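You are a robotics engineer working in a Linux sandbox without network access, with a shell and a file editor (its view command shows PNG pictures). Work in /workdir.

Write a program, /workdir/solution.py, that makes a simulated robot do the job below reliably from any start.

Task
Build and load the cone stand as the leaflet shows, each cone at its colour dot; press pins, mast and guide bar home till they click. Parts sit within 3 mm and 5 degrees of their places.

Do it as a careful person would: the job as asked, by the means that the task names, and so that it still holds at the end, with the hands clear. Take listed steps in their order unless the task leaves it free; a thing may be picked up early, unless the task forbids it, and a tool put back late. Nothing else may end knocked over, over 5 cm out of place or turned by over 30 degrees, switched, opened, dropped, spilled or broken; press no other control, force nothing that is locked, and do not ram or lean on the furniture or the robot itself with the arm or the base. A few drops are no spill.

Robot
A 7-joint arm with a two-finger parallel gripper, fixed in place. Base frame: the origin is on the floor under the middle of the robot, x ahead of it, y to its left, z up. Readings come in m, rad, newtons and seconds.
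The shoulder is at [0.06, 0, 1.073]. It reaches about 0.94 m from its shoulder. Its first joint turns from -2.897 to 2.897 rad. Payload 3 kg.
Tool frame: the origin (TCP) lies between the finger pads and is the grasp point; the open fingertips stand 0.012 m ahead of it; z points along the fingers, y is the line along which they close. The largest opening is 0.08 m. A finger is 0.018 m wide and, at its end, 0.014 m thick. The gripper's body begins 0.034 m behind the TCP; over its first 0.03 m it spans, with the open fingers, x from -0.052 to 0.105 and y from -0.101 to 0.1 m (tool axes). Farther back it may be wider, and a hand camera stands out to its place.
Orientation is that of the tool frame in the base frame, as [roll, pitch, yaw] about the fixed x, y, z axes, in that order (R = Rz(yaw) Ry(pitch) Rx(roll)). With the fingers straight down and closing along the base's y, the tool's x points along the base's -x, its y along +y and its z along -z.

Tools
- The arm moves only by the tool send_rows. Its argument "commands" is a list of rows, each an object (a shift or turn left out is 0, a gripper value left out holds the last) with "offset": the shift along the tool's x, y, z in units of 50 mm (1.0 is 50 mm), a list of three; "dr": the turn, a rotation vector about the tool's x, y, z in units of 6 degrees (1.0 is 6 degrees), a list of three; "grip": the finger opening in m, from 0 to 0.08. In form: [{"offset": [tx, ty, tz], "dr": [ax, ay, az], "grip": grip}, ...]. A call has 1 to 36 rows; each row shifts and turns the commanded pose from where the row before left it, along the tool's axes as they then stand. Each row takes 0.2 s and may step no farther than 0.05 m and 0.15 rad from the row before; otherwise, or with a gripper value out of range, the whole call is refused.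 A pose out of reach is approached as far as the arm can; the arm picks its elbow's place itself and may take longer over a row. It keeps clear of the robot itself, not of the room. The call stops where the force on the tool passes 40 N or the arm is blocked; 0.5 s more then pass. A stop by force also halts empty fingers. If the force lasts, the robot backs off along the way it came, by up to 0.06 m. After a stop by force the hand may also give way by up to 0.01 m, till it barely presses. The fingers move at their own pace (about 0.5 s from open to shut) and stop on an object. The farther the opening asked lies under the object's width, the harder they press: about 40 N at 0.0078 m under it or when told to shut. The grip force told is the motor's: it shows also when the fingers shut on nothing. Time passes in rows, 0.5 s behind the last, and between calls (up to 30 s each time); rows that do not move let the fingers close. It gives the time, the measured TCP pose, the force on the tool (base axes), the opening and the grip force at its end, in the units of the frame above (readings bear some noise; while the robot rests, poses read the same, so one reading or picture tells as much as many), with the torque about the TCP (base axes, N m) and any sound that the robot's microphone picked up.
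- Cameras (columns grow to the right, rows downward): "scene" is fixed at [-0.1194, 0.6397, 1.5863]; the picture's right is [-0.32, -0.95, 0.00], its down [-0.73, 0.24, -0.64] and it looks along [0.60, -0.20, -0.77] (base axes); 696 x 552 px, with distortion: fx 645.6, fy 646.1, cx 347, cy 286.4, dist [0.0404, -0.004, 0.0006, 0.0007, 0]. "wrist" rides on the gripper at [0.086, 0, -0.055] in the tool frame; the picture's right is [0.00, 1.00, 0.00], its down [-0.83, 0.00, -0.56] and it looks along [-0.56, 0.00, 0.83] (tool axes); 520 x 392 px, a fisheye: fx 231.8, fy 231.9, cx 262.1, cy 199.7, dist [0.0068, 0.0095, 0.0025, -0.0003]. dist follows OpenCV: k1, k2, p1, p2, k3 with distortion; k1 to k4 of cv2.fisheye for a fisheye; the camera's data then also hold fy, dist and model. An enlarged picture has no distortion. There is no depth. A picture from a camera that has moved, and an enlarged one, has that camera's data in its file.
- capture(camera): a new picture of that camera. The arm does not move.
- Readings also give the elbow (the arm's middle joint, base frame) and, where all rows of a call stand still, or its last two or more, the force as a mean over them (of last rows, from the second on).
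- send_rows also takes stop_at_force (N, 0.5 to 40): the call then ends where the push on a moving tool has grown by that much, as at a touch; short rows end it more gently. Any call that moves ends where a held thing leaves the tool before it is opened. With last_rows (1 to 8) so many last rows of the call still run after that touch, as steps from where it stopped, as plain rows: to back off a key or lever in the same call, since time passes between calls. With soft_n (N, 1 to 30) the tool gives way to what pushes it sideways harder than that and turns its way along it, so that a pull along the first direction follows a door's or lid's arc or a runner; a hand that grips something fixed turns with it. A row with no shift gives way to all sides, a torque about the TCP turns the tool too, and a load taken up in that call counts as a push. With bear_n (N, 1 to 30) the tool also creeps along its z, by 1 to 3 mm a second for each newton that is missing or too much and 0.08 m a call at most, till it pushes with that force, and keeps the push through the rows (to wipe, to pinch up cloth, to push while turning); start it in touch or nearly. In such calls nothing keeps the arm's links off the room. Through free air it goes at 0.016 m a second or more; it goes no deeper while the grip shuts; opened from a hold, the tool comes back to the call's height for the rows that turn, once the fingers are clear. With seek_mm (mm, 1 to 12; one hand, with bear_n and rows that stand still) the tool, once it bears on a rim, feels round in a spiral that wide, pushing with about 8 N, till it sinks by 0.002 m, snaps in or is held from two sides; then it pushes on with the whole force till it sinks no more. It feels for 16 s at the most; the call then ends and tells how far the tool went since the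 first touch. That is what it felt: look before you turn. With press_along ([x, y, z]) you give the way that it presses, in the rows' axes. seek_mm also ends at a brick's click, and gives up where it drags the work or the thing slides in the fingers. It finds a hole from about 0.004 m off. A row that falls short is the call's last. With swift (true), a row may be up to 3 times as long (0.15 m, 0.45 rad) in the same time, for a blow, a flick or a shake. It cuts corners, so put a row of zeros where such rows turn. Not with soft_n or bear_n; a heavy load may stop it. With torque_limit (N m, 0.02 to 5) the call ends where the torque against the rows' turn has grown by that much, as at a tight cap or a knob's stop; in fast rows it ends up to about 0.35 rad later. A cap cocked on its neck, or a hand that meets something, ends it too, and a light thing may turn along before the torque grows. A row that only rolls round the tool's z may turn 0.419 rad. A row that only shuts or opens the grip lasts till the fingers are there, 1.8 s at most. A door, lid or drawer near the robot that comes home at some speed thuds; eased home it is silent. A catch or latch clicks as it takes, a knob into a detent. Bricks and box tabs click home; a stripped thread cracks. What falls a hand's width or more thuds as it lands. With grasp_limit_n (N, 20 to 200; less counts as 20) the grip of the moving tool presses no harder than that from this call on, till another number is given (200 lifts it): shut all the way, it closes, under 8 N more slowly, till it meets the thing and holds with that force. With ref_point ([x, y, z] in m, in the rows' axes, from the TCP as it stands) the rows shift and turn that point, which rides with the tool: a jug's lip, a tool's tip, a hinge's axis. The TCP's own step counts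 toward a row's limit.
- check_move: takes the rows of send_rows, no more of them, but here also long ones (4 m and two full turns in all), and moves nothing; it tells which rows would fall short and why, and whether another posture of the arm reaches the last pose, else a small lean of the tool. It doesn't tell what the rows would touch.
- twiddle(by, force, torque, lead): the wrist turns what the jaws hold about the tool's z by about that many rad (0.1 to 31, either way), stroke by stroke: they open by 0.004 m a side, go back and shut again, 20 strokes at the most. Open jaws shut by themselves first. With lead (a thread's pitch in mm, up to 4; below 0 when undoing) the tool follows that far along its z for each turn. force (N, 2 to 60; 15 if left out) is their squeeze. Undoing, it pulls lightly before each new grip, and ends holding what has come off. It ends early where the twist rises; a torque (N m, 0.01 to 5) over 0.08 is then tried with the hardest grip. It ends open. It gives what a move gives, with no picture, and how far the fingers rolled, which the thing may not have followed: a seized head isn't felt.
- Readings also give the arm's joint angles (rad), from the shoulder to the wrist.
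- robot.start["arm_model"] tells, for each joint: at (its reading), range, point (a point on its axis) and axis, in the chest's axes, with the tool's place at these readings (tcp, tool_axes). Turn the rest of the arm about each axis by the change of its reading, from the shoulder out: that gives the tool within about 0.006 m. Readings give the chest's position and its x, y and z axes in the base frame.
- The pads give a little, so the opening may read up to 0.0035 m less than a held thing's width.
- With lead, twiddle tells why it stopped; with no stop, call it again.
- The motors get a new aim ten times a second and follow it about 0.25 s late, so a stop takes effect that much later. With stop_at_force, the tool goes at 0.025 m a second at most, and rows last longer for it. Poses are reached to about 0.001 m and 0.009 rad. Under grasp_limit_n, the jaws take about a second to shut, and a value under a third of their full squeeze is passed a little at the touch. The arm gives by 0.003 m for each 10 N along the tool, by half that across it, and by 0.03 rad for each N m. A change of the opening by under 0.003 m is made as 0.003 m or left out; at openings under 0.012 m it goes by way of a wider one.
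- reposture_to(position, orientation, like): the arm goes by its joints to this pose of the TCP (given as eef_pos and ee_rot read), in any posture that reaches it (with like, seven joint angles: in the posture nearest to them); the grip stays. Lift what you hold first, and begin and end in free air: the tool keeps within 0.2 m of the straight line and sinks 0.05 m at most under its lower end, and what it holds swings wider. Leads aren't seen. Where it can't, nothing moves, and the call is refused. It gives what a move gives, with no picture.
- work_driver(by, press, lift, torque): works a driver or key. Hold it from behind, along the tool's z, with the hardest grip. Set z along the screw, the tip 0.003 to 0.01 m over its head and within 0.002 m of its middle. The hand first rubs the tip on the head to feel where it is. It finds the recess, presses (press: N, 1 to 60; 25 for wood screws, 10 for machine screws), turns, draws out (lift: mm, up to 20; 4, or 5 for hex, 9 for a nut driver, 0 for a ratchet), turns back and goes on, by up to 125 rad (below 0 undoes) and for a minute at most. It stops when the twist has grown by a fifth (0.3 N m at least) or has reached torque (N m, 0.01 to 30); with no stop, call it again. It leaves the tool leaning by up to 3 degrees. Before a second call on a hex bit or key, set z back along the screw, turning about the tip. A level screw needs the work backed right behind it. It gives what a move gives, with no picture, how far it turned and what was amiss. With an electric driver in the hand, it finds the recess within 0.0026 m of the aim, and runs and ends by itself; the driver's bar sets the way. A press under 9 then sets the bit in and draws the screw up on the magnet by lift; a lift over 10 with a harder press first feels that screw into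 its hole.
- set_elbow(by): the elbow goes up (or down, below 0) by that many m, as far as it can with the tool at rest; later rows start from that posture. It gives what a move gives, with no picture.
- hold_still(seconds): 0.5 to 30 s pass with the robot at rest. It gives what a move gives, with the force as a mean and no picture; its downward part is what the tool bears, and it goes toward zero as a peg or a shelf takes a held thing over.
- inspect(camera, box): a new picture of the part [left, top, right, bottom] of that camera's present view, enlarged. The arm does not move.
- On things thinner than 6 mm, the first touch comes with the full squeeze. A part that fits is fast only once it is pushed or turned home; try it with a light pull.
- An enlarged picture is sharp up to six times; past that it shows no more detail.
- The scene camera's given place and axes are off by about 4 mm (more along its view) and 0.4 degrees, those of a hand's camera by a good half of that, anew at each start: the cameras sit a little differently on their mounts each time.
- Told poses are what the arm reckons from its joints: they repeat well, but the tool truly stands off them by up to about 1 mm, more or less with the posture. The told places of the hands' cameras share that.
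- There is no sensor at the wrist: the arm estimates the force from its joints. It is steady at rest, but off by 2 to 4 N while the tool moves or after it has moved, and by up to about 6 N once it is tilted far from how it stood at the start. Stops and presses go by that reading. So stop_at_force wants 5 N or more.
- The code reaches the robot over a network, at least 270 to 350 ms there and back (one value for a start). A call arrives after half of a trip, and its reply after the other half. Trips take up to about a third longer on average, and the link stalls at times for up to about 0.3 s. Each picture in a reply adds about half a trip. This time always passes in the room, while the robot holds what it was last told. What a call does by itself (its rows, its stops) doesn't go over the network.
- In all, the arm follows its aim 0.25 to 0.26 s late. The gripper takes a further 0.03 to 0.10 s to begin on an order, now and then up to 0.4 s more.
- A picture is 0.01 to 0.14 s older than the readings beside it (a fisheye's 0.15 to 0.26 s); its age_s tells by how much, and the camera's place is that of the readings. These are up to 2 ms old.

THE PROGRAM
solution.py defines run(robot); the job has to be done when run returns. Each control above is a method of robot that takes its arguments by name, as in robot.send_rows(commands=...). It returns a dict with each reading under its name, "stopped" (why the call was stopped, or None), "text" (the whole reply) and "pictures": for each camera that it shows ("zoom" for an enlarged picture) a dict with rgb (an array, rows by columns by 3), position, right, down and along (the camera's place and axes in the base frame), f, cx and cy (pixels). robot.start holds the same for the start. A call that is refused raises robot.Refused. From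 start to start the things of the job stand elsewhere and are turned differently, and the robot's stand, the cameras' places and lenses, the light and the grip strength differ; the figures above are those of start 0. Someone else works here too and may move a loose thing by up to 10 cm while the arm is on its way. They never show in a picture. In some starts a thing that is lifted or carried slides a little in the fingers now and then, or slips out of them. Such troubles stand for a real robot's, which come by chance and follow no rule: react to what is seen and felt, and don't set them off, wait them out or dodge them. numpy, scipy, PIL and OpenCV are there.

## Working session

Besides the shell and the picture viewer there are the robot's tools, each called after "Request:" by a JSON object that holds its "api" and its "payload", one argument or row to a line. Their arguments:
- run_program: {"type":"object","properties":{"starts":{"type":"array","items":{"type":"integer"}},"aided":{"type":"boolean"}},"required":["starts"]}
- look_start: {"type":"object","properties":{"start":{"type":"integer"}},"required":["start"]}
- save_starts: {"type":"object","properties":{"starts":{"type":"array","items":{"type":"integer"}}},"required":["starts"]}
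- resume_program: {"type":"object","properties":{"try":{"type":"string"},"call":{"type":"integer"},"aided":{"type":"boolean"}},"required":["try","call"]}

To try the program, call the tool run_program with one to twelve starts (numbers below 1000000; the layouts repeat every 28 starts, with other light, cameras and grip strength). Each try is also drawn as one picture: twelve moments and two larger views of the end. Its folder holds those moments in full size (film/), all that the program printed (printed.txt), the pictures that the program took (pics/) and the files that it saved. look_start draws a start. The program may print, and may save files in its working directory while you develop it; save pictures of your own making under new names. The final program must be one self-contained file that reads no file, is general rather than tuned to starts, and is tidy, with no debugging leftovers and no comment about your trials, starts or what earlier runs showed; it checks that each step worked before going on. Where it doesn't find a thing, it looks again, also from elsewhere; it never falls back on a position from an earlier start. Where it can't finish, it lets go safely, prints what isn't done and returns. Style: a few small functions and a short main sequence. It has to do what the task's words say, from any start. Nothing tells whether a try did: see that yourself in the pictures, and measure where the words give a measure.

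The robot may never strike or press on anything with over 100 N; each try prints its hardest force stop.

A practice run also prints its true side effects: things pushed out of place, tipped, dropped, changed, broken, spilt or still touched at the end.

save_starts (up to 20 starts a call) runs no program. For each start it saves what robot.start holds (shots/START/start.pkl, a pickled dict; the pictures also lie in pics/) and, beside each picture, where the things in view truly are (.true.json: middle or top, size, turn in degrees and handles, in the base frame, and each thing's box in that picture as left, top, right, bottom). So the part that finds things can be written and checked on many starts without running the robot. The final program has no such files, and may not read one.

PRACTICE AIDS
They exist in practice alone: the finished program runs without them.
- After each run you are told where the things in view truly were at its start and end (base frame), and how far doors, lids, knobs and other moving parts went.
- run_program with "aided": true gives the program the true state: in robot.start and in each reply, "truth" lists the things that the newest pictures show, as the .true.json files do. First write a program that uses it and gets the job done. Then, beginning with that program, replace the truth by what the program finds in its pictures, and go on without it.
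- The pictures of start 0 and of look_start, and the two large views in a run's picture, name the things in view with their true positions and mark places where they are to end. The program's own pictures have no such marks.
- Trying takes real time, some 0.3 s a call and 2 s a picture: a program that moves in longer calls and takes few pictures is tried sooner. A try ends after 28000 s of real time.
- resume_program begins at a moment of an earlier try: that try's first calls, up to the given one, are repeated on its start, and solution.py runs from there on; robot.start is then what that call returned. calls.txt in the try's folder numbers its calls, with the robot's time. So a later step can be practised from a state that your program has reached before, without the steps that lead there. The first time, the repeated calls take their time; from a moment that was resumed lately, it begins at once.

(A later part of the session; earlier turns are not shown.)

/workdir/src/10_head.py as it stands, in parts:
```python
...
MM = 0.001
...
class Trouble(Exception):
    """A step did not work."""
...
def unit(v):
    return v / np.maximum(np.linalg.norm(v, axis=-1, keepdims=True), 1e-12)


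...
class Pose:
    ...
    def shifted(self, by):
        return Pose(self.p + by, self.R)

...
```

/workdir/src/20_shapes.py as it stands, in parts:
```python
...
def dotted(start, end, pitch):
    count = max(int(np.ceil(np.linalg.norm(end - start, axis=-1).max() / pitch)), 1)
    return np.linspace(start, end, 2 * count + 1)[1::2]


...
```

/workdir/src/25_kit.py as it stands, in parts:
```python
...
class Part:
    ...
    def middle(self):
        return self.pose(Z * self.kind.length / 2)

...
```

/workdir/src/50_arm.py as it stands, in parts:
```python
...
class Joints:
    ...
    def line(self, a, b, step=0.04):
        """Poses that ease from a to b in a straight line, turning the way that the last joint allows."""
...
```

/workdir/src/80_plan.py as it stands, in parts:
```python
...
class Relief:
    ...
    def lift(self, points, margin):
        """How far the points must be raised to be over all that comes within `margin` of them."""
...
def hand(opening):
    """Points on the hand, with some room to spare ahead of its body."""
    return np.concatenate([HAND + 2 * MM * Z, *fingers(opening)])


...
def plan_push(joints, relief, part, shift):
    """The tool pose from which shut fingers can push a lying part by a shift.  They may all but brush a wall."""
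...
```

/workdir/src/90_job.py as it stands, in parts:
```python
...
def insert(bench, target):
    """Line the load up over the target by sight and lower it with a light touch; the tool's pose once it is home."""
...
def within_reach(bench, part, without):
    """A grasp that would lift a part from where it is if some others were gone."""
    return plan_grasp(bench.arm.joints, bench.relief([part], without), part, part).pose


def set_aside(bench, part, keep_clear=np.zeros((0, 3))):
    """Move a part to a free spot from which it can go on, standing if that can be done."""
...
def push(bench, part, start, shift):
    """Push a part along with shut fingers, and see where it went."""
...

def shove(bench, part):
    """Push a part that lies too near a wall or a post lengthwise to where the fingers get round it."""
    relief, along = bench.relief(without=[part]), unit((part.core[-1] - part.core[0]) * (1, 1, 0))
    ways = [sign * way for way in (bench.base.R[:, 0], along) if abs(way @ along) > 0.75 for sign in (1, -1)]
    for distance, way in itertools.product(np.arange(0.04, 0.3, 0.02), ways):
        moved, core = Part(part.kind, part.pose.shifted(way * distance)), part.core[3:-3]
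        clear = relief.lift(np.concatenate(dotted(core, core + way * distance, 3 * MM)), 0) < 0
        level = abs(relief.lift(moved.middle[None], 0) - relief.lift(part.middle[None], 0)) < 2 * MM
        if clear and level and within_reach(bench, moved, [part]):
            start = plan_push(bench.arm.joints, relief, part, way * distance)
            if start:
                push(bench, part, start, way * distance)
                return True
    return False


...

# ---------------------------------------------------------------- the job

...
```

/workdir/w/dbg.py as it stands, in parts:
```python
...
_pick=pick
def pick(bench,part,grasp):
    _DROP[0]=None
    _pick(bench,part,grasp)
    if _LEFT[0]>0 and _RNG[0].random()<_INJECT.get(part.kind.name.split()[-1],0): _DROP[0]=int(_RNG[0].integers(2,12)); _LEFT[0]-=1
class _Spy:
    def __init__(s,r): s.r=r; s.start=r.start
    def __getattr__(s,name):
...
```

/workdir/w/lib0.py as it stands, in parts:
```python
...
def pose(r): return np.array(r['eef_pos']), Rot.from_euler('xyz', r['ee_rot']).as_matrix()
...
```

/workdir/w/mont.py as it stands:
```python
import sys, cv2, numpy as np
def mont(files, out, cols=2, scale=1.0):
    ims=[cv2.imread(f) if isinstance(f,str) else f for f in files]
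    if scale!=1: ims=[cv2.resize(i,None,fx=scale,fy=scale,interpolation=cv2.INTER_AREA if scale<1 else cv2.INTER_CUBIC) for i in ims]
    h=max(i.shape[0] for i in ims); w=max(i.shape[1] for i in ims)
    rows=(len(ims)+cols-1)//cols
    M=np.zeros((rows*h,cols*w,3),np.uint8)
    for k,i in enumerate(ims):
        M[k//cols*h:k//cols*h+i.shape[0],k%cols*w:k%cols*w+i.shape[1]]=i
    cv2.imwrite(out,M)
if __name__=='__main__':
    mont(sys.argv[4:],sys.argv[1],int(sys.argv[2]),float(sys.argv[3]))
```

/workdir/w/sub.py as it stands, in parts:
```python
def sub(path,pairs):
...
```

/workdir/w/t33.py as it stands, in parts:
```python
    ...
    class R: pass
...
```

```bash
cd /workdir; cat src/30_camera.py src/40_fit.py src/60_base.py src/70_survey.py
```

```text
# ---------------------------------------------------------------- pictures

class View:
    """A picture and its camera, corrected by `mount` (a shift and a turn in the camera's axes)."""

    def __init__(self, data, mount=np.zeros(6)):
        u, _, v = np.linalg.svd(np.stack([data["right"], data["down"], data["along"]], 1))
        self.told = Pose(data["position"], u @ v)
        self.pose = self.told.nudged(mount)
        self.f = np.array([data["f"], data.get("fy", data["f"])])
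        self.centre = np.array([data["cx"], data["cy"]])
        self.model, self.dist = data.get("model"), data.get("dist")
        self.rgb, self.blurs = data["rgb"], {}
        self.hidden = np.zeros(self.rgb.shape[:2], np.uint8)
        if self.model == "fisheye":
            rows, columns = np.indices(self.hidden.shape)
            self.hidden[np.hypot(columns - data["cx"], rows - data["cy"]) > 1.08 * data["f"]] = 1

    def pixels(self, points):
        q = self.pose.inv(points)
        if self.model == "fisheye":
            r = np.maximum(np.hypot(q[..., 0], q[..., 1]), 1e-9)
            t = np.arctan2(r, q[..., 2])
            flat = q[..., :2] * (t * np.polyval([*self.dist[::-1], 1], t * t) / r)[..., None]
        else:
            flat = q[..., :2] / np.maximum(q[..., 2:], 1e-3)
            if self.model:
                flat = flat * (1 + self.dist[0] * (flat ** 2).sum(-1, keepdims=True))
        return flat * self.f + self.centre

    def on_level(self, pixels, height):
        """The points at a height that the pixels show (not for the fisheye)."""
        flat = (pixels - self.centre) / self.f
        if self.model:
            flat = flat / (1 + self.dist[0] * (flat ** 2).sum(-1, keepdims=True))
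        rays = np.c_[flat, np.ones(len(flat))] @ self.pose.R.T
        return self.pose.p + rays * (height - self.pose.p[2]) / np.minimum(rays[:, 2:], -1e-3)

    def hide(self, points):
        """Leave out what the hull of these points covers."""
        points = points[self.pose.inv(points)[:, 2] > 0.005]
        if len(points):
            hull = cv2.convexHull(np.clip(self.pixels(points), -30000, 30000).astype("i4"))
            cv2.fillConvexPoly(self.hidden, hull, 1)

    def shows(self, pixels):
        height, width = self.hidden.shape
        x, y = np.moveaxis(np.round(pixels).astype(int), -1, 0)
        inside = (x > 1) & (y > 1) & (x < width - 2) & (y < height - 2)
        return inside & (self.hidden[np.clip(y, 0, height - 1), np.clip(x, 0, width - 1)] == 0)

    def blurred(self, sigma):
        level = max(-1, round(2 * np.log2(sigma)))
        if level not in self.blurs:
            self.blurs[level] = cv2.GaussianBlur(self.rgb.astype("f4"), (0, 0), 2 ** (level / 2))
        return self.blurs[level]


def sample(image, pixels):
    """The image's values at a table of pixels."""
    return cv2.remap(image, pixels.astype("f4"), None, cv2.INTER_LINEAR, borderMode=cv2.BORDER_REPLICATE)


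# ---------------------------------------------------------------- fitting outlines to pictures

STEPS = np.arange(-12, 13)


def outline(shape, pose, view):
    """The edge points that a camera sees, and their outward normals across the line of sight."""
    sight = pose.inv(view.pose.p) - shape.at
    a, b = (shape.face_a * sight).sum(1) > 0, (shape.face_b * sight).sum(1) > 0
    keep = np.flatnonzero(((a != b) & shape.convex) | (a & b & shape.sharp))
    keep = keep[view.shows(view.pixels(pose(shape.at[keep])))]
    normal = unit(np.cross(shape.along[keep], sight[keep]))
    normal *= np.where(((shape.face_a[keep] + shape.face_b[keep]) * normal).sum(1) < 0, -1, 1)[:, None]
    return pose(shape.at[keep]), normal @ pose.R.T


def edge_strength(view, points, normals, step):
    """Edges met across each outline point: their offsets (in steps) and strengths (0 to 1)."""
    at = view.pixels(points)
    across = view.pixels(points + normals * step) - at
    image = view.blurred(0.6 * np.median(np.linalg.norm(across, axis=1)))
    line = at[:, None] + across[:, None] * np.arange(STEPS[0] - 2, STEPS[-1] + 3)[:, None]
    aside = across[:, None, ::-1] * (1.5, -1.5)
    left, right = sample(image, line + aside), sample(image, line - aside)
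    seen = (left + right + sample(image, line)) / 3
    level = np.sqrt(np.median(seen.mean(2), axis=1)[:, None] / 128 + 0.1)
    change = np.linalg.norm(seen[:, 2:] - seen[:, :-2], axis=2) / level
    slant = np.linalg.norm(left - right, axis=2)[:, 1:-1] / level
    before, here, after = change[:, :-2], change[:, 1:-1], change[:, 2:]
    offset = STEPS + np.clip((after - before) / (2 * np.maximum(2 * here - before - after, 1e-6)), -0.5, 0.5)
    clear = np.maximum(here - slant[:, 1:-1], 0) ** 2
    return offset, clear / (clear + 12 ** 2) * (here >= before) * (here > after)


def best_step(slopes, offsets, strengths, so_far, wide):
    """The step of the pose that brings most outline points onto edges, and how well each then lies on one."""
    table = np.pad(np.minimum(ndimage.gaussian_filter1d(strengths, 1, axis=1, mode="constant"), 0.4), ((0, 0), (1, 1)))

    def best(tries):
        index = np.clip(np.round(tries @ slopes.T) - STEPS[0] + 1, 0, len(STEPS) + 1).astype(int)
        return tries[(table[np.arange(len(table)), index].mean(1) - 0.002 * ((so_far + tries) ** 2).sum(1)).argmax()]

    def near(width):
        return strengths * np.exp(-0.5 * ((offsets - (slopes @ step)[:, None]) / width) ** 2)

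    step, random = np.zeros(6), np.random.default_rng(0)
    for scale in np.array([1, 0.5, 0.25])[:3 * wide] * min(1, 9 / np.abs(slopes).sum(1).mean()):
        step = best(np.r_[[step], step + random.normal(size=(400, 6)) * scale])
    for way in np.linalg.eigh(slopes.T @ slopes)[1].T[::-1]:
        step = best(step + np.linspace(-8, 8, 17)[:, None] * way / max(np.abs(slopes @ way).max(), 5))
    for width in (2, 1.5, 1.5, 1, 1, 1):
        pull = near(width)
        weight = pull.sum(1) / (pull.sum(1) + 0.3) / (4 * width ** 2)
        aim = (pull * offsets).sum(1) / (pull.sum(1) + 1e-9)
        step = np.linalg.solve((slopes.T * weight) @ slopes + np.eye(6), slopes.T @ (weight * aim) - so_far)
    return step, near(2).max(1)


def descend(shape, guess, views, frame, spread, finest):
    """Step from coarse edges to fine ones; the pose reached, and the share of the outline that lies on an edge."""
    local, total = frame.inv @ guess, np.zeros(6)
    sway = np.linalg.norm(np.cross(local(shape.at)[::7, None], np.diag(spread[3:])), axis=2).max()
    pitch = max(np.linalg.norm(spread[:3]) + sway, 4 * finest) / 6
    for stage, pitch in enumerate([pitch, *np.geomspace(pitch, finest, 2 + int(np.log2(max(pitch / finest, 1))))]):
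        now, found = frame.nudged(total * spread), []
        for view in views:
            at, normal = outline(shape, now @ local, view)
            if len(at):
                slopes = np.c_[normal @ now.R, np.cross(at - now.p, normal) @ now.R] * spread / pitch
                found.append((slopes, *edge_strength(view, at, normal, pitch)))
        if sum(len(one[0]) for one in found) < 20:
            return guess, 0.0
        step, on_edge = best_step(*map(np.concatenate, zip(*found)), total, stage < 2)
        total = total + step
    return frame.nudged(total * spread) @ local, float(on_edge.sum() / (len(on_edge) + 30))


def fit(shape, guess, views, frame, shifts, turns, finest=0.15 * MM, tries=0):
    """The pose that lays the outline on the pictures' edges, and how well it does.

    The guess may be off by about `shifts` (mm) along and `turns` (degrees) round the axes of `frame`.
    Further tries set out from near the guess and from near the best pose so far.
    """
    spread, random = np.r_[np.multiply(shifts, MM), np.multiply(turns, DEG)], np.random.default_rng(0)
    best = descend(shape, guess, views, frame, spread, finest)
    for number in range(tries):
        start = frame.nudged(random.normal(size=6) * spread * 0.7 * (number > 0)) @ frame.inv @ (guess, best[0])[number % 2]
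        best = max(best, descend(shape, start, views, frame, 0.4 * spread, finest), key=lambda one: one[1])
    return best


def refit(part, views, shifts, turns, finest=0.15 * MM, tries=0):
    """The part where the pictures show it, and how well it fits.  It may be off across, up and in its lean."""
    frame = Pose(part.middle, turn(Z * yaw_of(part.pose.R)))
    spin = 0 if part.kind.round and part.upright else turns[1]
    shape = part.kind.shape
    if part.kind.sunk and part.upright:
        shape = Shape(shape.skin, *(column[shape.at[:, 2] > part.kind.sunk] for column in shape[1:]))
    pose, quality = fit(shape, part.pose, views, frame, (shifts[0], shifts[0], shifts[1]),
                        (turns[0], turns[0], spin), finest, tries)
    return Part(part.kind, pose), quality


# ---------------------------------------------------------------- finding the base

MARKS = np.r_[HOLES, DOTS]
BASE_HEIGHT = 0.77  # roughly; the spacing of the marks tells it exactly


def spots(view, size):
    """Pixels of the round spots, about `size` pixels wide, that stand out from a plain ground."""
    ground = cv2.medianBlur(view.rgb, 2 * int(1.5 * size) + 1)
    depth = 1 - (view.blurred(0.7) / (ground + 1.0)).min(-1)
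    labels, found = ndimage.label(depth > 0.22)[0], [np.zeros((0, 2))]
    for number, box in enumerate(ndimage.find_objects(labels), 1):
        spot = labels[box] == number
        if 0.1 < spot.sum() / size ** 2 < 3 and spot.mean() > 0.55:
            weight = np.clip(depth[box] / np.percentile(depth[box][spot], 40) - 0.2, 0, 0.6)
            y, x = ndimage.center_of_mass(weight * ndimage.binary_dilation(spot))
            found.append([(x + box[1].start, y + box[0].start)])
    return np.concatenate(found)


def find_marks(view, height):
    """The base's rough pose from one picture and the pixels of its marks (nan where not seen), or None."""
    middle = view.on_level(np.array([view.rgb.shape[1::-1]]) / 2, height)
    pixels = spots(view, min(9 * MM * view.f[0] / view.pose.inv(middle)[0, 2], 40))
    places = view.on_level(pixels, height)
    colours = sample(view.blurred(0.7), pixels[None])[0].max(1) if len(pixels) else []
    best, most = None, 6
    for a, b in itertools.permutations(places, 2):
        scale = np.linalg.norm(b - a) / np.linalg.norm(HOLES[3] - HOLES[0])
        if abs(scale - 1) < 0.08:
            base = Pose((a + b) / 2, np.c_[unit(b - a), np.cross(Z, unit(b - a)), Z])
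            local = base.inv(places) / scale
            base.p = view.pose.p + (base.p - view.pose.p) / scale
            misses, index = cKDTree(local).query(MARKS)
            seen, on_base = misses < 4 * MM, (np.abs(local[:, :2]) < (0.145, 0.038)).all(1).sum()
            worth = 1.5 * seen.sum() - 0.5 * on_base
            if worth >= most and colours[index[:4]].mean() < colours[index[4:]].mean():
                best, most = (base, np.where(seen[:, None], pixels[index], np.nan)), worth
    return best


def base_guesses(arm):
    """Rough poses of the base: from the scene camera, then from both cameras as the arm swings over the table."""
    start, views = arm.pose, [View(arm.robot.start["pictures"]["scene"])]
    for bearing in (20, 50, 80, -10, -40, None):
        yield from (found[0] for found in (find_marks(view, BASE_HEIGHT) for view in views) if found)
        if bearing is not None:
            arm.go(Pose((0, 0, 0), turn(Z * bearing * DEG)) @ Pose(start.p + 0.05 * X, facing(0)))
            views = [View(arm.robot.capture(camera="scene")["pictures"]["scene"]),
                     arm.look(arm.pose(grid((-0.2, 0.05), (-0.2, 0.2), [0.25])))]


def measure_base(guess, sightings):
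    """The base's pose and how the camera sits on its mount, from the marks seen from several sides."""
    def base_at(x):
        return guess.nudged(np.r_[x[6:9], 0, 0, x[9]])

    def misses(x):
        marks, errors = base_at(x)(MARKS), []
        for view, pixels in sightings:
            view.pose = view.told.nudged(x[:6])
            errors.append((view.pixels(marks) - pixels) / view.f * view.pose.inv(marks)[:, 2:])
        return np.r_[np.nan_to_num(np.ravel(errors)) / MM, x[:6] / 0.02]

    x = least_squares(misses, np.zeros(10), loss="soft_l1", f_scale=0.3, x_scale=MM).x
    return base_at(x), x[:6], np.percentile(np.abs(misses(x)), 90) * MM


# ---------------------------------------------------------------- finding things on the table

def tints(view, base):
    """A picture's colours in the terms of COLOURS."""
    logs = np.log(view.blurred(0.7) + 8)
    board = view.pixels(base(grid(np.arange(-0.38, 0.38, 0.01), np.arange(-0.14, 0.16, 0.01), [BOARD])))
    logs -= np.median(sample(logs, board[None])[0, view.shows(board)], axis=0)
    return logs @ np.array([[1, -1, 0], [0, -1, 1], [1 / 3, 1 / 3, 1 / 3]], "f4").T


def novelty(now, before):
    """How surely each pixel has changed between the tints of two pictures from one place."""
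    around = np.ones((3, 3))
    change = np.maximum(np.maximum(now - cv2.dilate(before, around), cv2.erode(before, around) - now), 0)
    return cv2.GaussianBlur(np.minimum(np.linalg.norm(change * np.float32([12, 12, 6]), axis=-1), 1), (0, 0), 0.8)


def streaks(tint):
    """How clearly and which way a picture is streaked at each pixel: a vector at twice the angle of the slope."""
    y, x = np.gradient(tint[..., 2])
    across, diagonal, total = (cv2.GaussianBlur(one, (0, 0), 1.5) for one in (x * x - y * y, 2 * x * y, x * x + y * y))
    return np.dstack([across, diagonal]) / (total[..., None] + 0.05 ** 2)


class Volume:
    """The space over the table, and how each cell of it looks in pictures from several sides."""
    CELL, CORNER, SIZE = 5 * MM, np.array([-0.56, -0.24, TABLE]), (240, 130, 28)

    def __init__(self, base, views, before=()):
        self.base, self.views, self.tints = base, views, [tints(view, base) for view in views]
        self.changes = [novelty(now, then) for now, then in zip(self.tints, before)]
        self.cells = self.CORNER + self.CELL * np.moveaxis(np.indices(self.SIZE), 0, -1)
        points = base(self.cells.reshape(self.SIZE[0], -1, 3))
        self.pixels = [view.pixels(points).astype("f4") for view in views]
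        self.weights = np.float32([view.shows(pixels) * 0.3 / np.linalg.norm(points - view.pose.p, axis=-1)
                                   for view, pixels in zip(views, self.pixels)]).reshape(-1, *self.SIZE)

    def votes(self, images):
        return np.reshape([sample(*pair) for pair in zip(images, self.pixels)], self.weights.shape) * (self.weights > 0)

    def poll(self, images, doubt=0.3):
        return (self.votes(images) * self.weights).sum(0) / (doubt + self.weights.sum(0))

    def likeness(self, colour):
        middle, tolerance = np.float32(COLOURS[colour])
        return [np.exp(-0.7 * np.square(np.square((tint - middle) / tolerance)).sum(-1)) for tint in self.tints]

    def search(self, like, inside, outside, rests, least):
        """Poses, best first, that put the points `inside` on high values of `like` and those `outside` on low ones."""
        like = np.pad(np.moveaxis(like, 2, 0), ((0, 0), (60, 60), (60, 60)), "edge")

        def mean_at(points):
            index = np.round((points - Z * TABLE) / self.CELL).astype(int) + (60, 60, 0)
            return sum(like[np.clip(k, 0, len(like) - 1), i:i + self.SIZE[0], j:j + self.SIZE[1]]
                       for i, j, k in index) / len(index)

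        worth = np.array([mean_at(rest(inside)) - mean_at(rest(outside)) for rest in rests])
        best = worth.max(0)
        peaks = np.argwhere((best == ndimage.maximum_filter(best, 9)) & (best > least))
        return [self.base @ rests[worth[:, i, j].argmax()].shifted(self.cells[i, j, 0] * (1, 1, 0))
                for i, j in sorted(peaks, key=lambda peak: -best[tuple(peak)])]

    def guesses(self, kind, count, levels=(BOARD, TABLE)):
        """Where parts of a kind seem to stand or lie, going by their colour."""
        like, yaws = self.poll(self.likeness(kind.colour)), [turn(Z * a * DEG) for a in range(0, 360, 10)]
        if kind is BAR:
            along, top = np.arange(-0.125, 0.126, 0.01), [0.025]
            inside = grid(along, [0], top)
            outside = np.r_[grid(along, (-0.015, 0.015), top), grid([-0.14, 0.14] * 8, [0], top)]
            ways = [[Pose(Z * z, turn(Z * a * DEG)) for z in levels for a in range(0, 180, 4)]]
            like, count = like * (np.abs(self.cells[..., :2]) > (0.17, 0.055)).any(-1), 1
        else:
            some = np.random.default_rng(0).choice(len(kind.shape.at), 80)
            at, outward = kind.shape.at[some], unit(kind.shape.face_a + kind.shape.face_b)[some]
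            inside, outside = at - 3 * MM * outward, at + 10 * MM * outward
            lying = [Pose(Z * (z + kind.width / 2), R @ turn(X * np.pi / 2)) @ Pose(-Z * kind.length / 2)
                     for z in levels for R in yaws]
            ways = [[Pose(Z * z) for z in levels], lying][:1 if kind is PAD else 2]
        return [Part(kind, pose) for rests in ways for pose in self.search(like, inside, outside, rests, 0.12)[:count]]

    def newness(self, part):
        """How much the pictures have changed where they show a part."""
        return np.mean([sample(change, view.pixels(part.skin[None, ::5])) for change, view in zip(self.changes, self.views)])

    def rods(self, kind, count):
        """Where thin parts of a kind seem to lie at any angle, going by the streaks that are new."""
        images = [streaks(tint) * (change * (view.hidden == 0))[..., None]
                  for tint, change, view in zip(self.tints, self.changes, self.views)]
        length, random = np.ptp(kind.shape.skin @ kind.long_way), np.random.default_rng(0)

        def worth(middles, ways):
            line, total = middles[:, None] + ways[:, None] * np.linspace(-0.5, 0.5, 13)[:, None] * length, 0
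            for view, image in zip(self.views, images):
                pixels = view.pixels(line)
                x, y = np.moveaxis(unit(np.diff(pixels, axis=1)), -1, 0)
                seen = sample(image, (pixels[:, 1:] + pixels[:, :-1]) / 2)
                total += seen[..., 0] * (y * y - x * x) - seen[..., 1] * 2 * x * y
            return np.sqrt(np.maximum(total, 0) / len(images)).mean(1)

        odds = self.poll([np.linalg.norm(image, axis=-1) for image in images], 1).astype(float).ravel() ** 4 + 1e-12
        middles = self.base(random.choice(self.cells.reshape(-1, 3), 10000, p=odds / odds.sum()))
        ways = unit(random.normal(size=middles.shape))
        for scale in np.geomspace(10, 1, 40) * MM:
            across, along, sway = random.normal(size=(3, 2, *ways.shape)) * scale
            middles = np.concatenate([middles, *(middles + across / 2 + ways * along[..., :1] * 2)])
            ways = np.concatenate([ways, *unit(ways + sway * 2 / length)])
            order = np.argsort(-worth(middles, ways))
            best = order[np.sort(np.unique(np.round(middles[order] / 0.012), axis=0, return_index=True)[1])[:500]]
            middles, ways = middles[best], ways[best]
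        own = Pose(kind.shape.skin.mean(0), heading(kind.long_way)).inv
        return apart([Part(kind, Pose(middle, heading(way)) @ own) for middle, way in zip(middles, ways)])[:count]

    def cones_by_dots(self):
        """The kinds of cone in the order of the coloured dots."""
        white = np.array(COLOURS["white"][0])
        seen = np.median([sample(tint, view.pixels(self.base(DOTS))[None])[0] for view, tint in zip(self.views, self.tints)], 0)
        return max(itertools.permutations(CONES), key=lambda order: (
            unit((seen - white)[:, :2]) * unit(([COLOURS[kind.colour][0] for kind in order] - white)[:, :2])).sum())

    def furniture(self):
        """Points on top of the leaflet and the basket, which are found by how they cover the table."""
        x, y = np.moveaxis(self.cells[..., 0, :2], -1, 0)
        covered = (1 - self.votes(self.likeness("table")).max(0)[..., 0]) * ((np.abs(x) > 0.395) | (y > 0.175)) * (y > 0)
        basket = covered * (self.poll(self.likeness("green"))[..., :16].max(2) > 0.4) > 0.5
        basket = ndimage.binary_opening(ndimage.binary_closing(basket, iterations=3), np.ones((12, 12)))
        tops = self.cells[basket, 0][:, None] + block((-4, 4), (-4, 4), (99, 100), 2)
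        rests = [Pose(Z * TABLE, turn(Z * a * DEG)) for a in range(-30, 31, 2)]
        along = np.arange(-0.2, 0.21, 0.01)
        leaflet = self.search((covered * ~basket * (np.abs(x) < 0.4))[..., None], grid(along, (0.008, 0.03), [0]),
                              np.r_[grid(along, [-0.008], [0]), grid((-0.22, 0.22), (0.01, 0.02, 0.03, 0.04), [0])],
                              rests, 0.25)
        sheet = block((-215, 215), (0, 305), (0, 1), 1.5) @ turn(X * 60 * DEG).T
        return np.concatenate([self.base(tops.reshape(-1, 3)), *(pose(sheet) for pose in leaflet[:1])])


def jolted(part, random):
    """Another pose in which a part would look much the same."""
    kind, centre = part.kind, part.skin.mean(0)
    size = np.linalg.norm(part.skin - centre, axis=1).max()
    R = turn(random.normal(size=3) * (0.8 if kind is HOLDER else 9 * MM / size))
    if not kind.round:
        R = R @ turn(part.pose.R @ kind.long_way * random.uniform(0, 2 * np.pi))
    pose = (part.flipped if kind.round and random.random() < 0.5 else part).pose
    shift = (random.normal(size=3) * 3 + part.pose.R @ kind.long_way * random.normal() * 6) * MM
    return Part(kind, Pose(centre + shift, R) @ Pose(-centre) @ pose)


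def recognise(guess, views, tries, sure):
    """The part that fits best near a guess, and how well.  The tries end early once the fit is `sure`."""
    random = np.random.default_rng(0)
    best = refit(guess, views, (4, 4), (1 if guess.kind is BAR and not tries else 5, 6), 0.4 * MM)
    for number in range(tries):
        if best[1] > sure:
            break
        other = refit(jolted((guess, best[0], best[0])[number % 3], random), views, (4, 4), (10, 10), 0.4 * MM)
        best = max(best, other, key=lambda one: one[1])
    return best


def convincing(part, quality):
    return quality > (0.1 if part.kind is BAR else 0.13)


def find(homes, guesses, views, ground):
    """The parts that fit the wide pictures well near their homes or the guesses, best first."""
    found = [refit(home, views, (1.5, 0.3), (0.5, 1), 0.4 * MM) for home in homes]
    for guess in guesses:
        if not any(quality > 0.2 + 0.1 * (part.kind is HOLDER) and same_place(part, guess) for part, quality in found):
            found.append(recognise(guess, views, 0, 1))
            if guess.kind is HOLDER and found[-1][1] > 0.1:
                found.append(recognise(found[-1][0], views, 30, 0.33))
    return apart(levelled(part, ground.base) for part, quality in sorted(found, key=lambda one: -one[1])
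                 if convincing(part, quality) and ground.lift(part.skin, 2 * MM) > -6 * MM)


def levelled(part, base):
    """A part that all but stands or lies on the base, the board, the table or a peg is taken to do so."""
    part = max(part.ends, key=lambda end: end.pose.axis[2])
    kind, axis = part.kind, part.pose.axis
    R = heading(axis) if kind.round else part.pose.R
    rest = axis * (1, 1, 0) if kind.sunk else Z
    if angle(axis, rest) < 4 * DEG:
        R = swing(axis, rest) @ R
    part = Part(kind, Pose(part.middle, R) @ Pose(-Z * kind.length / 2))
    gaps = np.array([0, BOARD, TABLE, *PEGS[:kind is PAD, 2]]) - base.inv(part.skin)[:, 2].min()
    gap = min(gaps, key=abs)
    return Part(kind, part.pose.shifted(Z * gap)) if abs(gap) < 4 * MM and (part.lying or not kind.sunk) else part


def same_place(a, b):
    return a.kind is b.kind and np.linalg.norm(a.middle - b.middle) < 0.03


def apart(parts):
    """The parts, without those that are in the place of an earlier one."""
    kept = []
    for part in parts:
        if not any(same_place(part, other) for other in kept):
            kept.append(part)
    return kept
```

```bash
cd /workdir; cat w/t34.py; cat w/t33.py; cat w/dev.py; cat w/ev.py; cat w/sub.py; ls runs
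```

```text
# offline: random drops. t34.py KIND SEED COUNT
exec(open('w/t33.py').read())
name,seed,count=sys.argv[1],int(sys.argv[2]),int(sys.argv[3]); only=list(map(int,sys.argv[4:]))
def fits(b,rel,p,level):
    return rel.lift(p.skin,0)<0.8*MM and rel.lift(p.middle[None],0)>level-b.base.inv(p.middle)[2]-MM
res=[]
for i in only or range(count):
    rng=np.random.default_rng(seed*1000+i); n=rng.choice([28,29,30,31,33,36,37,40,41]); b=stocked(n)
    idx=[j for j,(k,_) in enumerate(b.jobs) if k.name.endswith(name)]; due=rng.choice(idx)
    for k,post in b.jobs[:due]:
        b.loose.remove([p for p in b.loose if p.kind is k][rng.integers(sum(p.kind is k for p in b.loose))]); b.fitted.append(b.target(k,post))
    b.jobs=b.jobs[due:]; kind=b.jobs[0][0]
    if kind in (*CONES,MAST,BAR):
        bar=[p for p in b.loose if p.kind is BAR][0]; bar.pose=b.base@Pose((.21,-.12,BOARD))
    old=[p for p in b.loose if p.kind is kind][0]; b.loose.remove(old); rel=b.relief(); tgt=b.target(*b.jobs[0])
    while True:
        t=rng.random(); c=b.base.inv(old.middle*t+tgt.middle*(1-t))+rng.normal(size=3)*0.035; level=rng.choice([0,BOARD,BOARD,TABLE]); yaw=rng.uniform(0,2*np.pi)
        if rng.random()<0.25: yaw=rng.choice([0,np.pi])+rng.normal()*0.02
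        lean={HOLDER:98,**dict.fromkeys(CONES,94)}.get(kind,90)
        if kind is PAD or (kind is HOLDER and rng.random()<0.25): lean=rng.choice([0,180])
        R=turn(Z*yaw)@turn(Y*lean*DEG)
        if kind is MAST and rng.random()<.7: R=R@turn(Z*np.pi/2)
        if kind is BAR: R=turn(Z*yaw)@turn(X*rng.choice([100,-100])*DEG)
        p=Part(kind,b.base@Pose((*c[:2],0),R)@Pose(-Z*kind.length/2)); p.pose=p.pose.shifted(Z*(level-b.base.inv(p.skin)[:,2].min()))
        if not fits(b,rel,p,level) or b.base.inv(p.middle)[1]<-0.19: continue
        if kind.round and p.lying and rng.random()<0.6:
            way=unit(np.cross(Z,p.pose.axis))*rng.choice([-1,1])
            for _ in range(60):
                q=Part(kind,p.pose.shifted(way*MM))
                if not fits(b,rel,q,level): break
                p=q
        break
    p=levelled(p,b.base); b.loose.append(p); LOG.clear(); t0=time.time(); s=tell(p)
    if os.environ.get('BARE'): b.loose=[x for x in b.loose if x.kind is kind]
    r=finish(b,len(b.jobs)-(idx[-1]-due+1)); res.append(r=='ok')
    print(i,n,f'fitted {due-idx[0]}',s,r[:40],'%.0fs'%(time.time()-t0),' ; '.join(l if only else l.split('|')[0][:4]+(l.split(' by')[1] if 'push' in l else '') for l in LOG),flush=True)
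print(name,sum(res),'of',len(res))
# offline: stock and the whole plan, with moves that always work
exec(open('w/dev.py').read())
import os
start=pickle.load(open('shots/0/start.pkl','rb')); LOG=[]
def fake(bench,part,grasp,seat):
    J=bench.arm.joints; rel=bench.relief(); g=grasp.pose
    route(J,rel,bench.arm.pose,g,hand(.08),0.1)
    end=min(part.ends,key=lambda e:np.linalg.norm(e.pose(Z*part.kind.grips[0][0])-g.p))
    load=squared(Part(part.kind,g.inv@end.pose)); bench.loose.remove(part); rel=bench.relief()
    r=plan_release(J,rel,load,seat); route(J,rel,g,r.pose,np.r_[hand(part.kind.width),load.skin],TABLE); bench.arm.pose=r.pose
    d=lambda c:f'yaw{yaw_of((bench.base.inv@c.pose).R)/DEG:.0f} tilt{angle(c.pose.axis,-Z)/DEG:.0f} up{c.rise*1e3:.0f}'
    if grasp.cost>1.5 or not any(same_place(seat,bench.target(part.kind,i)) for i in range(5)): LOG.append(f'{tell(part)}->{tell(seat)} c{grasp.cost:.1f} {d(grasp)} | {d(r)}')
    bench.loose.append(Part(seat.kind,seat.pose)); bench.arm.clicked=np.linalg.norm(load.pose.inv.p[:2])<6*MM
fit_part=move_part=fake
def push(bench,part,start,shift):
    LOG.append(f'push {tell(part)} by {np.round(bench.base.inv.R@shift*1e3)} yaw{yaw_of((bench.base.inv@start).R)/DEG:.0f} tilt{angle(start.axis,-Z)/DEG:.0f}')
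    part.pose=part.pose.shifted(shift)
def _search(s): raise Trouble('search')
Bench.search=_search; Bench.travel=lambda s,g:None
note=lambda *a:None
def stocked(n):
    class R: pass
    r=R(); r.start=start; b=Bench(r); f=f'w/stock{n}.pkl'
    if not os.path.exists(f):
        V,base,mount,err,S=survey(n); vs=[V[f'fish{i}'] for i in range(6)]; BASE[0]=b.base=base
        b.measure=lambda g:vs; globals()['base_guesses']=lambda arm:[base]
        b.take_stock()
        pickle.dump(((base.p,base.R),b.furniture,[(p.kind.name,p.pose.p,p.pose.R) for p in b.loose],[(k.name,i) for k,i in b.jobs]),open(f,'wb'))
    base,b.furniture,loose,jobs=pickle.load(open(f,'rb')); BASE[0]=b.base=Pose(*base)
    b.loose=[Part(KINDS[k],Pose(p,R)) for k,p,R in loose]; b.jobs=[(KINDS[k],i) for k,i in jobs]; b.posts=[b.base@Pose(p) for p in (*HOLES,SOCKET)]
    return b
def finish(b,until=0):
    try:
        while len(b.jobs)>until:
            for _ in range(20):
                if advance(b): break
            else: return 'LOOP'
        return 'ok'
    except Trouble as t: return f'FAIL {b.jobs[0][0].name} {t}'
if __name__=='__main__' and sys.argv[0].endswith('t33.py'):
  for n in map(int,sys.argv[1:]):
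    t0=time.time(); b=stocked(n); LOG.clear(); print(n,len(b.loose),[tell(p) for p in b.loose if not p.upright],finish(b),'%.0fs'%(time.time()-t0),*['\n    '+l for l in LOG],flush=True)
import glob,pickle,sys,json,time
sys.path.insert(0,'/workdir/w')
from mont import mont
for _f in sorted(glob.glob('/workdir/src/[0-9]*.py')): exec(compile(open(_f).read(),_f,'exec'))
np.set_printoptions(precision=4,suppress=True,linewidth=170)
def draw(view,items,scale=1):
    im=cv2.resize(view.rgb[...,::-1],None,fx=scale,fy=scale,interpolation=cv2.INTER_CUBIC).copy()
    for it in items:
        edges,pose=it[:2]; col=it[2] if len(it)>2 else (0,255,0)
        at,n=outline(edges,pose,view)
        for u in (view.pixels(at)+0.5)*scale-0.5: cv2.circle(im,tuple(np.round(u*16).astype(int).tolist()),10,col,-1,cv2.LINE_AA,4)
    return im
def thaw(d):
    v=View.__new__(View); v.__dict__.update(d); v.told=Pose(*d['told']); v.pose=v.told; v.blurs={}; return v
def survey(n,run='009'):
    D=pickle.load(open(f'runs/{run}_start{n}/log.pkl','rb'))
    V={t:thaw(d) for t,d,w in D['log']}; guess=Pose(*D['base'])
    S=[(v,m[1]) for t,v in V.items() if t.startswith('base') for m in [find_marks(v,0.77)] if m]
    base,mount,err=measure_base(guess,S)
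    for v in V.values():
        v.pose=v.told.nudged(mount)
        if v.model=='fisheye':
            r,c=np.indices(v.hidden.shape); v.hidden[np.hypot(c-v.centre[0],r-v.centre[1])>1.08*v.f[0]]=1
        for b in [PALM,*fingers(0.08)]: v.hide((v.told@LENS.inv)(b))
    return V,base,mount,err,S
def truth(n):
    T=json.load(open(f'shots/{n%28}/pics/000_scene.true.json'))['things']+json.load(open(f'shots/{n%28}/pics/000_wrist.true.json'))['things']
    return list({tuple(t['centre']):t for t in T}.values())
KINDS={k.name:k for k in COUNTS}
def note(*a): print(*a)
def keep(*a): pass
BASE=[None]
def tell(p): return p.kind.name[:4].strip()+'(%.0f,%.0f,%.0f|%.0f^%.0f)'%(*BASE[0].inv(p.middle)*1e3,angle(p.pose.axis,Z)/DEG,np.arctan2(*(BASE[0].R.T@p.pose.R@p.kind.long_way)[1::-1])/DEG)
def _warm(x):
    t,d=x
    if t=='view':
        v=View.__new__(View); v.__dict__.update(d); v.told=Pose(*d['told']); v.pose=Pose(*d['pose']); v.rgb=cv2.imdecode(d['rgb'],1); v.hidden=np.unpackbits(d['hidden'])[:d['shape'][0]*d['shape'][1]].reshape(d['shape']); v.blurs={}; return v
    if t=='pose': return Pose(*d)
    if t=='part': return Part(KINDS[d[0]],Pose(*d[1:]))
    if t=='list': return [_warm(y) for y in d]
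    return d
def log(run,tags=None):
    f=open(glob.glob(f'runs/{run}/log.pkl')[0],'rb')
    while True:
        try: t,n,a=pickle.load(f)
        except EOFError: return
        if tags is None or t in tags: yield (t,n,*_warm(a))
def realign(old,view):
    """an old picture as if taken from the place of a new one (for logs whose stations differ)"""
    rows, cols = np.indices(view.hidden.shape)
    flat=(np.stack([cols,rows],-1)-view.centre)/view.f
    t=np.linalg.norm(flat,axis=-1,keepdims=True)
    ray=np.concatenate([np.sinc(t/np.pi)*flat,np.cos(t)],-1)@view.pose.R.T
    pts=view.pose.p+ray*np.clip((0.76-view.pose.p[2])/np.minimum(ray[...,2:],-0.2),0,1)
    return lambda im: sample(im,np.stack([cols,rows],-1)+old.pixels(pts)-view.pixels(pts))
def true_at(run,n,base):
    T={}
    for t,m,s in log(run,['truth']):
        if n-13<=m<=n:
            for th in eval(s): T[th['name'],tuple(np.round(np.array(th['centre'])/0.004))]=th
    return [(th['name'],base.inv(th['centre'])*1e3,th.get('tilt')) for th in T.values()]
def fitted_at(run,n): return [b for t,m,v,a,b in log(run,['check']) if m<=n]
# ev.py RUN... : the troubles and what followed
import sys,glob,re
for pre in sys.argv[1:]:
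  for d in sorted(glob.glob(f'runs/{pre}*')):
    L=open(d+'/notes.txt').read().replace(' \n      ','\n@').split('\n'); print('==',d[5:],open(d+'/printed.txt').read()[-60:].strip()); pick=''; seen=set(); odd=False
    for l in L:
        if 'PICK' in l:
            pick=l; m=re.search(r'\|(\d+)\^.*cost (\S+)',l); odd=int(m[1])>3 or float(m[2])>3
            if odd: print('  ',l)
        elif 'INJECT' in l or 'left the tool' in l: print('  ',pick.split(' cost')[0] if not odd else '',re.sub(r'\s+',' ',l)[:45])
        elif l.startswith('@'):
            q=float(l.split()[-1]); key=re.sub(r'\d\b','',l.split('->')[1].split('^')[0])
            if q>0.28 and key not in seen: print('        ',l[1:])
            seen.add(key)
        elif 'TROUBLE' in l and 'stopped on' not in l: print('  ',l[:60])
        elif ('STOPPED' in l and 'injected' not in l and 'sank' not in l) or 'REACH' in l: print('  ',l[:110])
        elif odd and re.search(r'\] (pick|grip|hand|down|check|seek)',l): print('      ',l[:125])
def sub(path,pairs):
    s=open(path).read()
    for a,b in pairs:
        if isinstance(a,tuple):
            i=s.index(a[0]); j=s.index(a[1],i) if a[1] else len(s); s=s[:i]+b+s[j:]
        else:
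            assert a in s,(path,a); s=s.replace(a,b)
    open(path,'w').write(s)
002_start0
003_start0
004_start0
005_start0
006_start0
007_start1
007_start12
008_start0
009_start28
009_start29
009_start30
009_start31
009_start33
009_start36
009_start37
009_start40
009_start41
010_start28
011_start28
012_start31
012_start56
013_start28
014_start31
014_start56
015_start31
016_start28
016_start29
016_start30
016_start32
016_start34
016_start35
017_start33
017_start36
017_start38
017_start39
017_start40
017_start41
018_start39
```

```bash
cd /workdir; cp -r src old/src_018; python3 - <<'E'
import sys; sys.path.insert(0,'w')
from sub import sub
sub('w/dbg.py',[("    _pick(bench,part,grasp)\n","    if not _pick(bench,part,grasp): return False\n"),("_LEFT[0]-=1\n","_LEFT[0]-=1\n    return True\n")])
sub('src/90_job.py',[(("def shove(bench, part):","# ---------------------------------------------------------------- the job"),
'''def plan_shove(bench, part, without):
    """The tool poses between which to push a part that lies too near a wall or a post, so that the fingers get round it."""
    relief, along = bench.relief(without=[part, *without]), unit((part.core[-1] - part.core[0]) * (1, 1, 0))
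    ways = [sign * way for way in (bench.base.R[:, 0], along) if abs(way @ along) > 0.75 for sign in (1, -1)]
    for distance, way in itertools.product(np.arange(0.04, 0.3, 0.02), ways * (not part.upright)):
        moved, core = Part(part.kind, part.pose.shifted(way * distance)), part.core[3:-3]
        clear = relief.lift(np.concatenate(dotted(core, core + way * distance, 3 * MM)), 0) < 0
        level = abs(relief.lift(moved.middle[None], 0) - relief.lift(part.middle[None], 0)) < 2 * MM
        grasp = clear and level and within_reach(bench, moved, [part, *without])
        start = grasp and plan_push(bench.arm.joints, relief, part, way * distance)
        if start:
            return [start, start.shifted(way * distance), grasp]
    return []


def dig_out(bench, part):
    """Push a part to where it can be taken, or set aside a loose part that keeps the hand from it."""
    others = sorted(bench.loose, key=lambda other: np.linalg.norm(other.middle - part.middle))[1:]
    for count in range(min(len(others), 12) + 1):
        grasp = within_reach(bench, part, others[:count])
        poses = [grasp] if grasp else plan_shove(bench, part, others[:count])
        if poses and not count:
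            push(bench, part, poses[0], poses[1].p - poses[0].p)
            return True
        if poses:
            path = [*poses, *bench.arm.joints.line(poses[0], poses[-2 % len(poses)], 0.01)]
            return set_aside(bench, others[count - 1], np.concatenate([pose(hand(part.kind.opening)) for pose in path]))
    return False


def make_way(bench, parts):
    """Help on one of some parts that cannot go straight to their targets."""
    stuck = [part for part in parts if not within_reach(bench, part, [])]
    if not (any(set_aside(bench, part) for part in parts if part not in stuck) or any(dig_out(bench, part) for part in stuck)):
        bench.suspects = parts
        raise Trouble("it is not in sight and within reach")


''')])
E
export OMP_NUM_THREADS=1; (timeout 560 python3 w/t34.py pin 1 30 > w/o1.txt 2>&1 &) ; timeout 560 python3 w/t34.py pin 2 30 > w/o2.txt 2>&1; sleep 5; cat w/o1.txt w/o2.txt | cut -c1-170
```

```text
0 29 fitted 2 pin(52,-151,-18|90^-6) ok 3s pin( ; pin( ; pin(
1 41 fitted 2 pin(40,-129,-18|90^-16) ok 3s pin( ; pin( ; pin(
2 36 fitted 1 pin(-43,-41,4|90^-2) ok 3s pin( ; pin( ; pin(
3 30 fitted 0 pin(-112,25,4|90^1) ok 3s pin( ; pin(
4 37 fitted 0 pin(-182,-11,-18|90^-70) ok 17s yell ; teal ; push [-14.  38.   0.] yaw20 tilt0 ; pin( ; pin( ; pin(
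5 31 fitted 0 pin(-68,-63,-18|90^-156) ok 14s teal ; push [-140.    0.   -0.] yaw90 tilt10 ; pin( ; pin(
6 33 fitted 1 pin(-27,-8,4|90^-76) ok 2s pin( ; pin(
7 28 fitted 0 pin(-102,-42,4|90^133) ok 4s pin( ; pin( ; pin(
8 31 fitted 0 pin(71,-32,4|90^-180) ok 5s pin( ; pin( ; pin(
9 37 fitted 0 pin(-87,-23,4|90^-161) ok 5s push [-40.   0.   0.] yaw-90 tilt0 ; pin( ; pin( ; pin(
10 37 fitted 0 pin(-127,-38,4|90^-44) ok 4s pin( ; pin( ; pin(
11 30 fitted 1 pin(-23,-13,4|90^179) FAIL pin the arm has no clear way there 4s pin(
12 37 fitted 1 pin(-55,16,4|90^94) ok 4s pin( ; pin( ; pin(
13 29 fitted 3 pin(27,-33,4|90^158) ok 5s pin( ; pin( ; pin(
14 36 fitted 1 pin(-132,-54,-18|90^-171) ok 32s yell ; teal ; push [-60.  -0.   0.] yaw90 tilt10 ; pin( ; pin( ; pin(
15 36 fitted 1 pin(-47,-10,4|90^-128) ok 4s pin( ; pin( ; pin(
16 36 fitted 0 pin(-98,4,4|90^-159) ok 5s pin( ; pin( ; pin(
17 41 fitted 3 pin(-15,-17,4|90^-106) FAIL pin the arm has no clear way there 0s 
18 41 fitted 2 pin(38,-123,-18|90^-116) ok 2s pin( ; pin(
19 31 fitted 0 pin(-59,-5,4|90^-169) ok 5s pin( ; pin( ; pin(
20 40 fitted 2 pin(-168,-2,-18|90^-80) ok 18s teal ; yell ; push [  7. -39.   0.] yaw-170 tilt0 ; pin( ; pin( ; pin(
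21 29 fitted 1 pin(-21,3,4|90^6) ok 2s pin( ; pin(
22 40 fitted 0 pin(-150,-15,4|90^-179) ok 41s yell ; push [100.   0.   0.] yaw-90 tilt0 ; pin( ; pin( ; pin(
23 30 fitted 1 pin(-19,-83,-18|90^-1) ok 7s push [100.  -1.   0.] yaw89 tilt0 ; pin( ; pin(
24 36 fitted 1 pin(16,-73,-18|90^-10) ok 9s hold ; push [39. -7.  0.] yaw80 tilt0 ; pin( ; pin(
25 37 fitted 3 pin(70,-29,4|90^2) ok 1s pin( ; pin(
26 36 fitted 0 pin(-152,7,4|90^179) ok 5s pin( ; pin( ; pin(
27 36 fitted 0 pin(-164,-53,-18|90^179) ok 30s yell ; teal ; pin( ; pin( ; pin(
0 30 fitted 2 pin(-25,-75,-18|90^179) ok 5s push [-120.    0.    0.] yaw90 tilt0 ; pin( ; pin(
1 28 fitted 1 pin(-78,-18,4|90^-1) ok 2s pin( ; pin(
2 40 fitted 3 pin(130,27,4|90^-51) ok 1s pin( ; pin(
3 40 fitted 1 pin(35,-19,4|90^-1) ok 2s pin( ; pin(
4 37 fitted 2 pin(-51,-74,-18|90^180) ok 24s teal ; push [-100.   -0.    0.] yaw90 tilt0 ; pin( ; pin(
5 30 fitted 2 pin(9,-126,-18|90^-175) FAIL pin the arm has no clear way there 5s push [80.  0.  0.] yaw0 tilt0 ; pin(
6 29 fitted 3 pin(77,-28,4|90^-138) ok 3s pin( ; pin( ; pin(
7 31 fitted 3 pin(-4,-65,-18|90^179) ok 6s push [-140.    0.   -0.] yaw90 tilt0 ; pin( ; pin( ; pin(
8 37 fitted 3 pin(99,-0,4|90^-117) ok 2s pin( ; pin( ; pin(
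9 41 fitted 0 pin(-145,31,4|90^179) ok 4s pin( ; pin( ; pin(
10 37 fitted 0 pin(-130,-81,-18|90^179) ok 17s teal ; push [-80.  -0.   0.] yaw90 tilt0 ; pin( ; pin( ; pin(
11 37 fitted 2 pin(-3,-72,-18|90^-179) ok 8s push [180.   0.  -0.] yaw90 tilt0 ; pin( ; pin( ; pin(
12 40 fitted 0 pin(-100,25,4|90^-108) ok 5s pin( ; pin( ; pin(
13 33 fitted 1 pin(-55,-26,4|90^-175) ok 4s pin( ; pin( ; pin(
14 31 fitted 3 pin(93,-95,-18|90^-84) ok 3s pin( ; pin( ; pin(
15 40 fitted 2 pin(-166,-117,-18|90^-90) ok 2s pin( ; pin(
16 29 fitted 3 pin(29,-55,-18|90^-178) ok 8s push [120.   0.   0.] yaw90 tilt10 ; pin( ; pin( ; pin(
17 31 fitted 3 pin(145,15,4|90^-179) ok 3s pin( ; pin( ; pin(
18 30 fitted 1 pin(-132,-80,-18|90^179) FAIL pin the arm has no clear way there 5s push [-40.   0.   0.] yaw90 tilt0 ; pin(
19 30 fitted 0 pin(-64,-8,4|90^67) ok 3s pin( ; pin(
20 28 fitted 1 pin(-10,-68,-18|90^179) ok 27s hold ; push [160.  -0.  -0.] yaw90 tilt0 ; pin( ; pin( ; pin(
21 37 fitted 3 pin(-89,-74,-18|90^-2) ok 16s teal ; push [-60.   2.   0.] yaw88 tilt0 ; pin( ; pin( ; pin(
22 37 fitted 0 pin(-185,-98,-18|90^116) ok 5s pin( ; pin( ; pin(
23 33 fitted 0 pin(-135,-15,4|90^-86) ok 11s teal ; pin( ; pin( ; pin(
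24 30 fitted 2 pin(-91,-83,-18|90^-0) FAIL pin the arm has no clear way there 6s push [-60.   0.   0.] yaw90 tilt0 ; pin(
25 33 fitted 3 pin(58,-67,-18|90^165) ok 16s hold ; push [60.  0.  0.] yaw90 tilt10 ; pin( ; pin( ; pin(
26 40 fitted 0 pin(-124,1,4|90^-19) FAIL pin it is not in sight and within r 18s yell ; push [40. -0.  0.] yaw-90 tilt0
27 36 fitted 0 pin(-163,-60,-18|90^-179) ok 26s yell ; teal ; pin( ; pin( ; pin(
28 36 fitted 1 pin(-176,-110,-18|90^-61) ok 4s pin( ; pin( ; pin(
29 30 fitted 3 pin(138,-91,-18|90^10) FAIL pin the arm has no clear way there 2s pin(
pin 25 of 30
```

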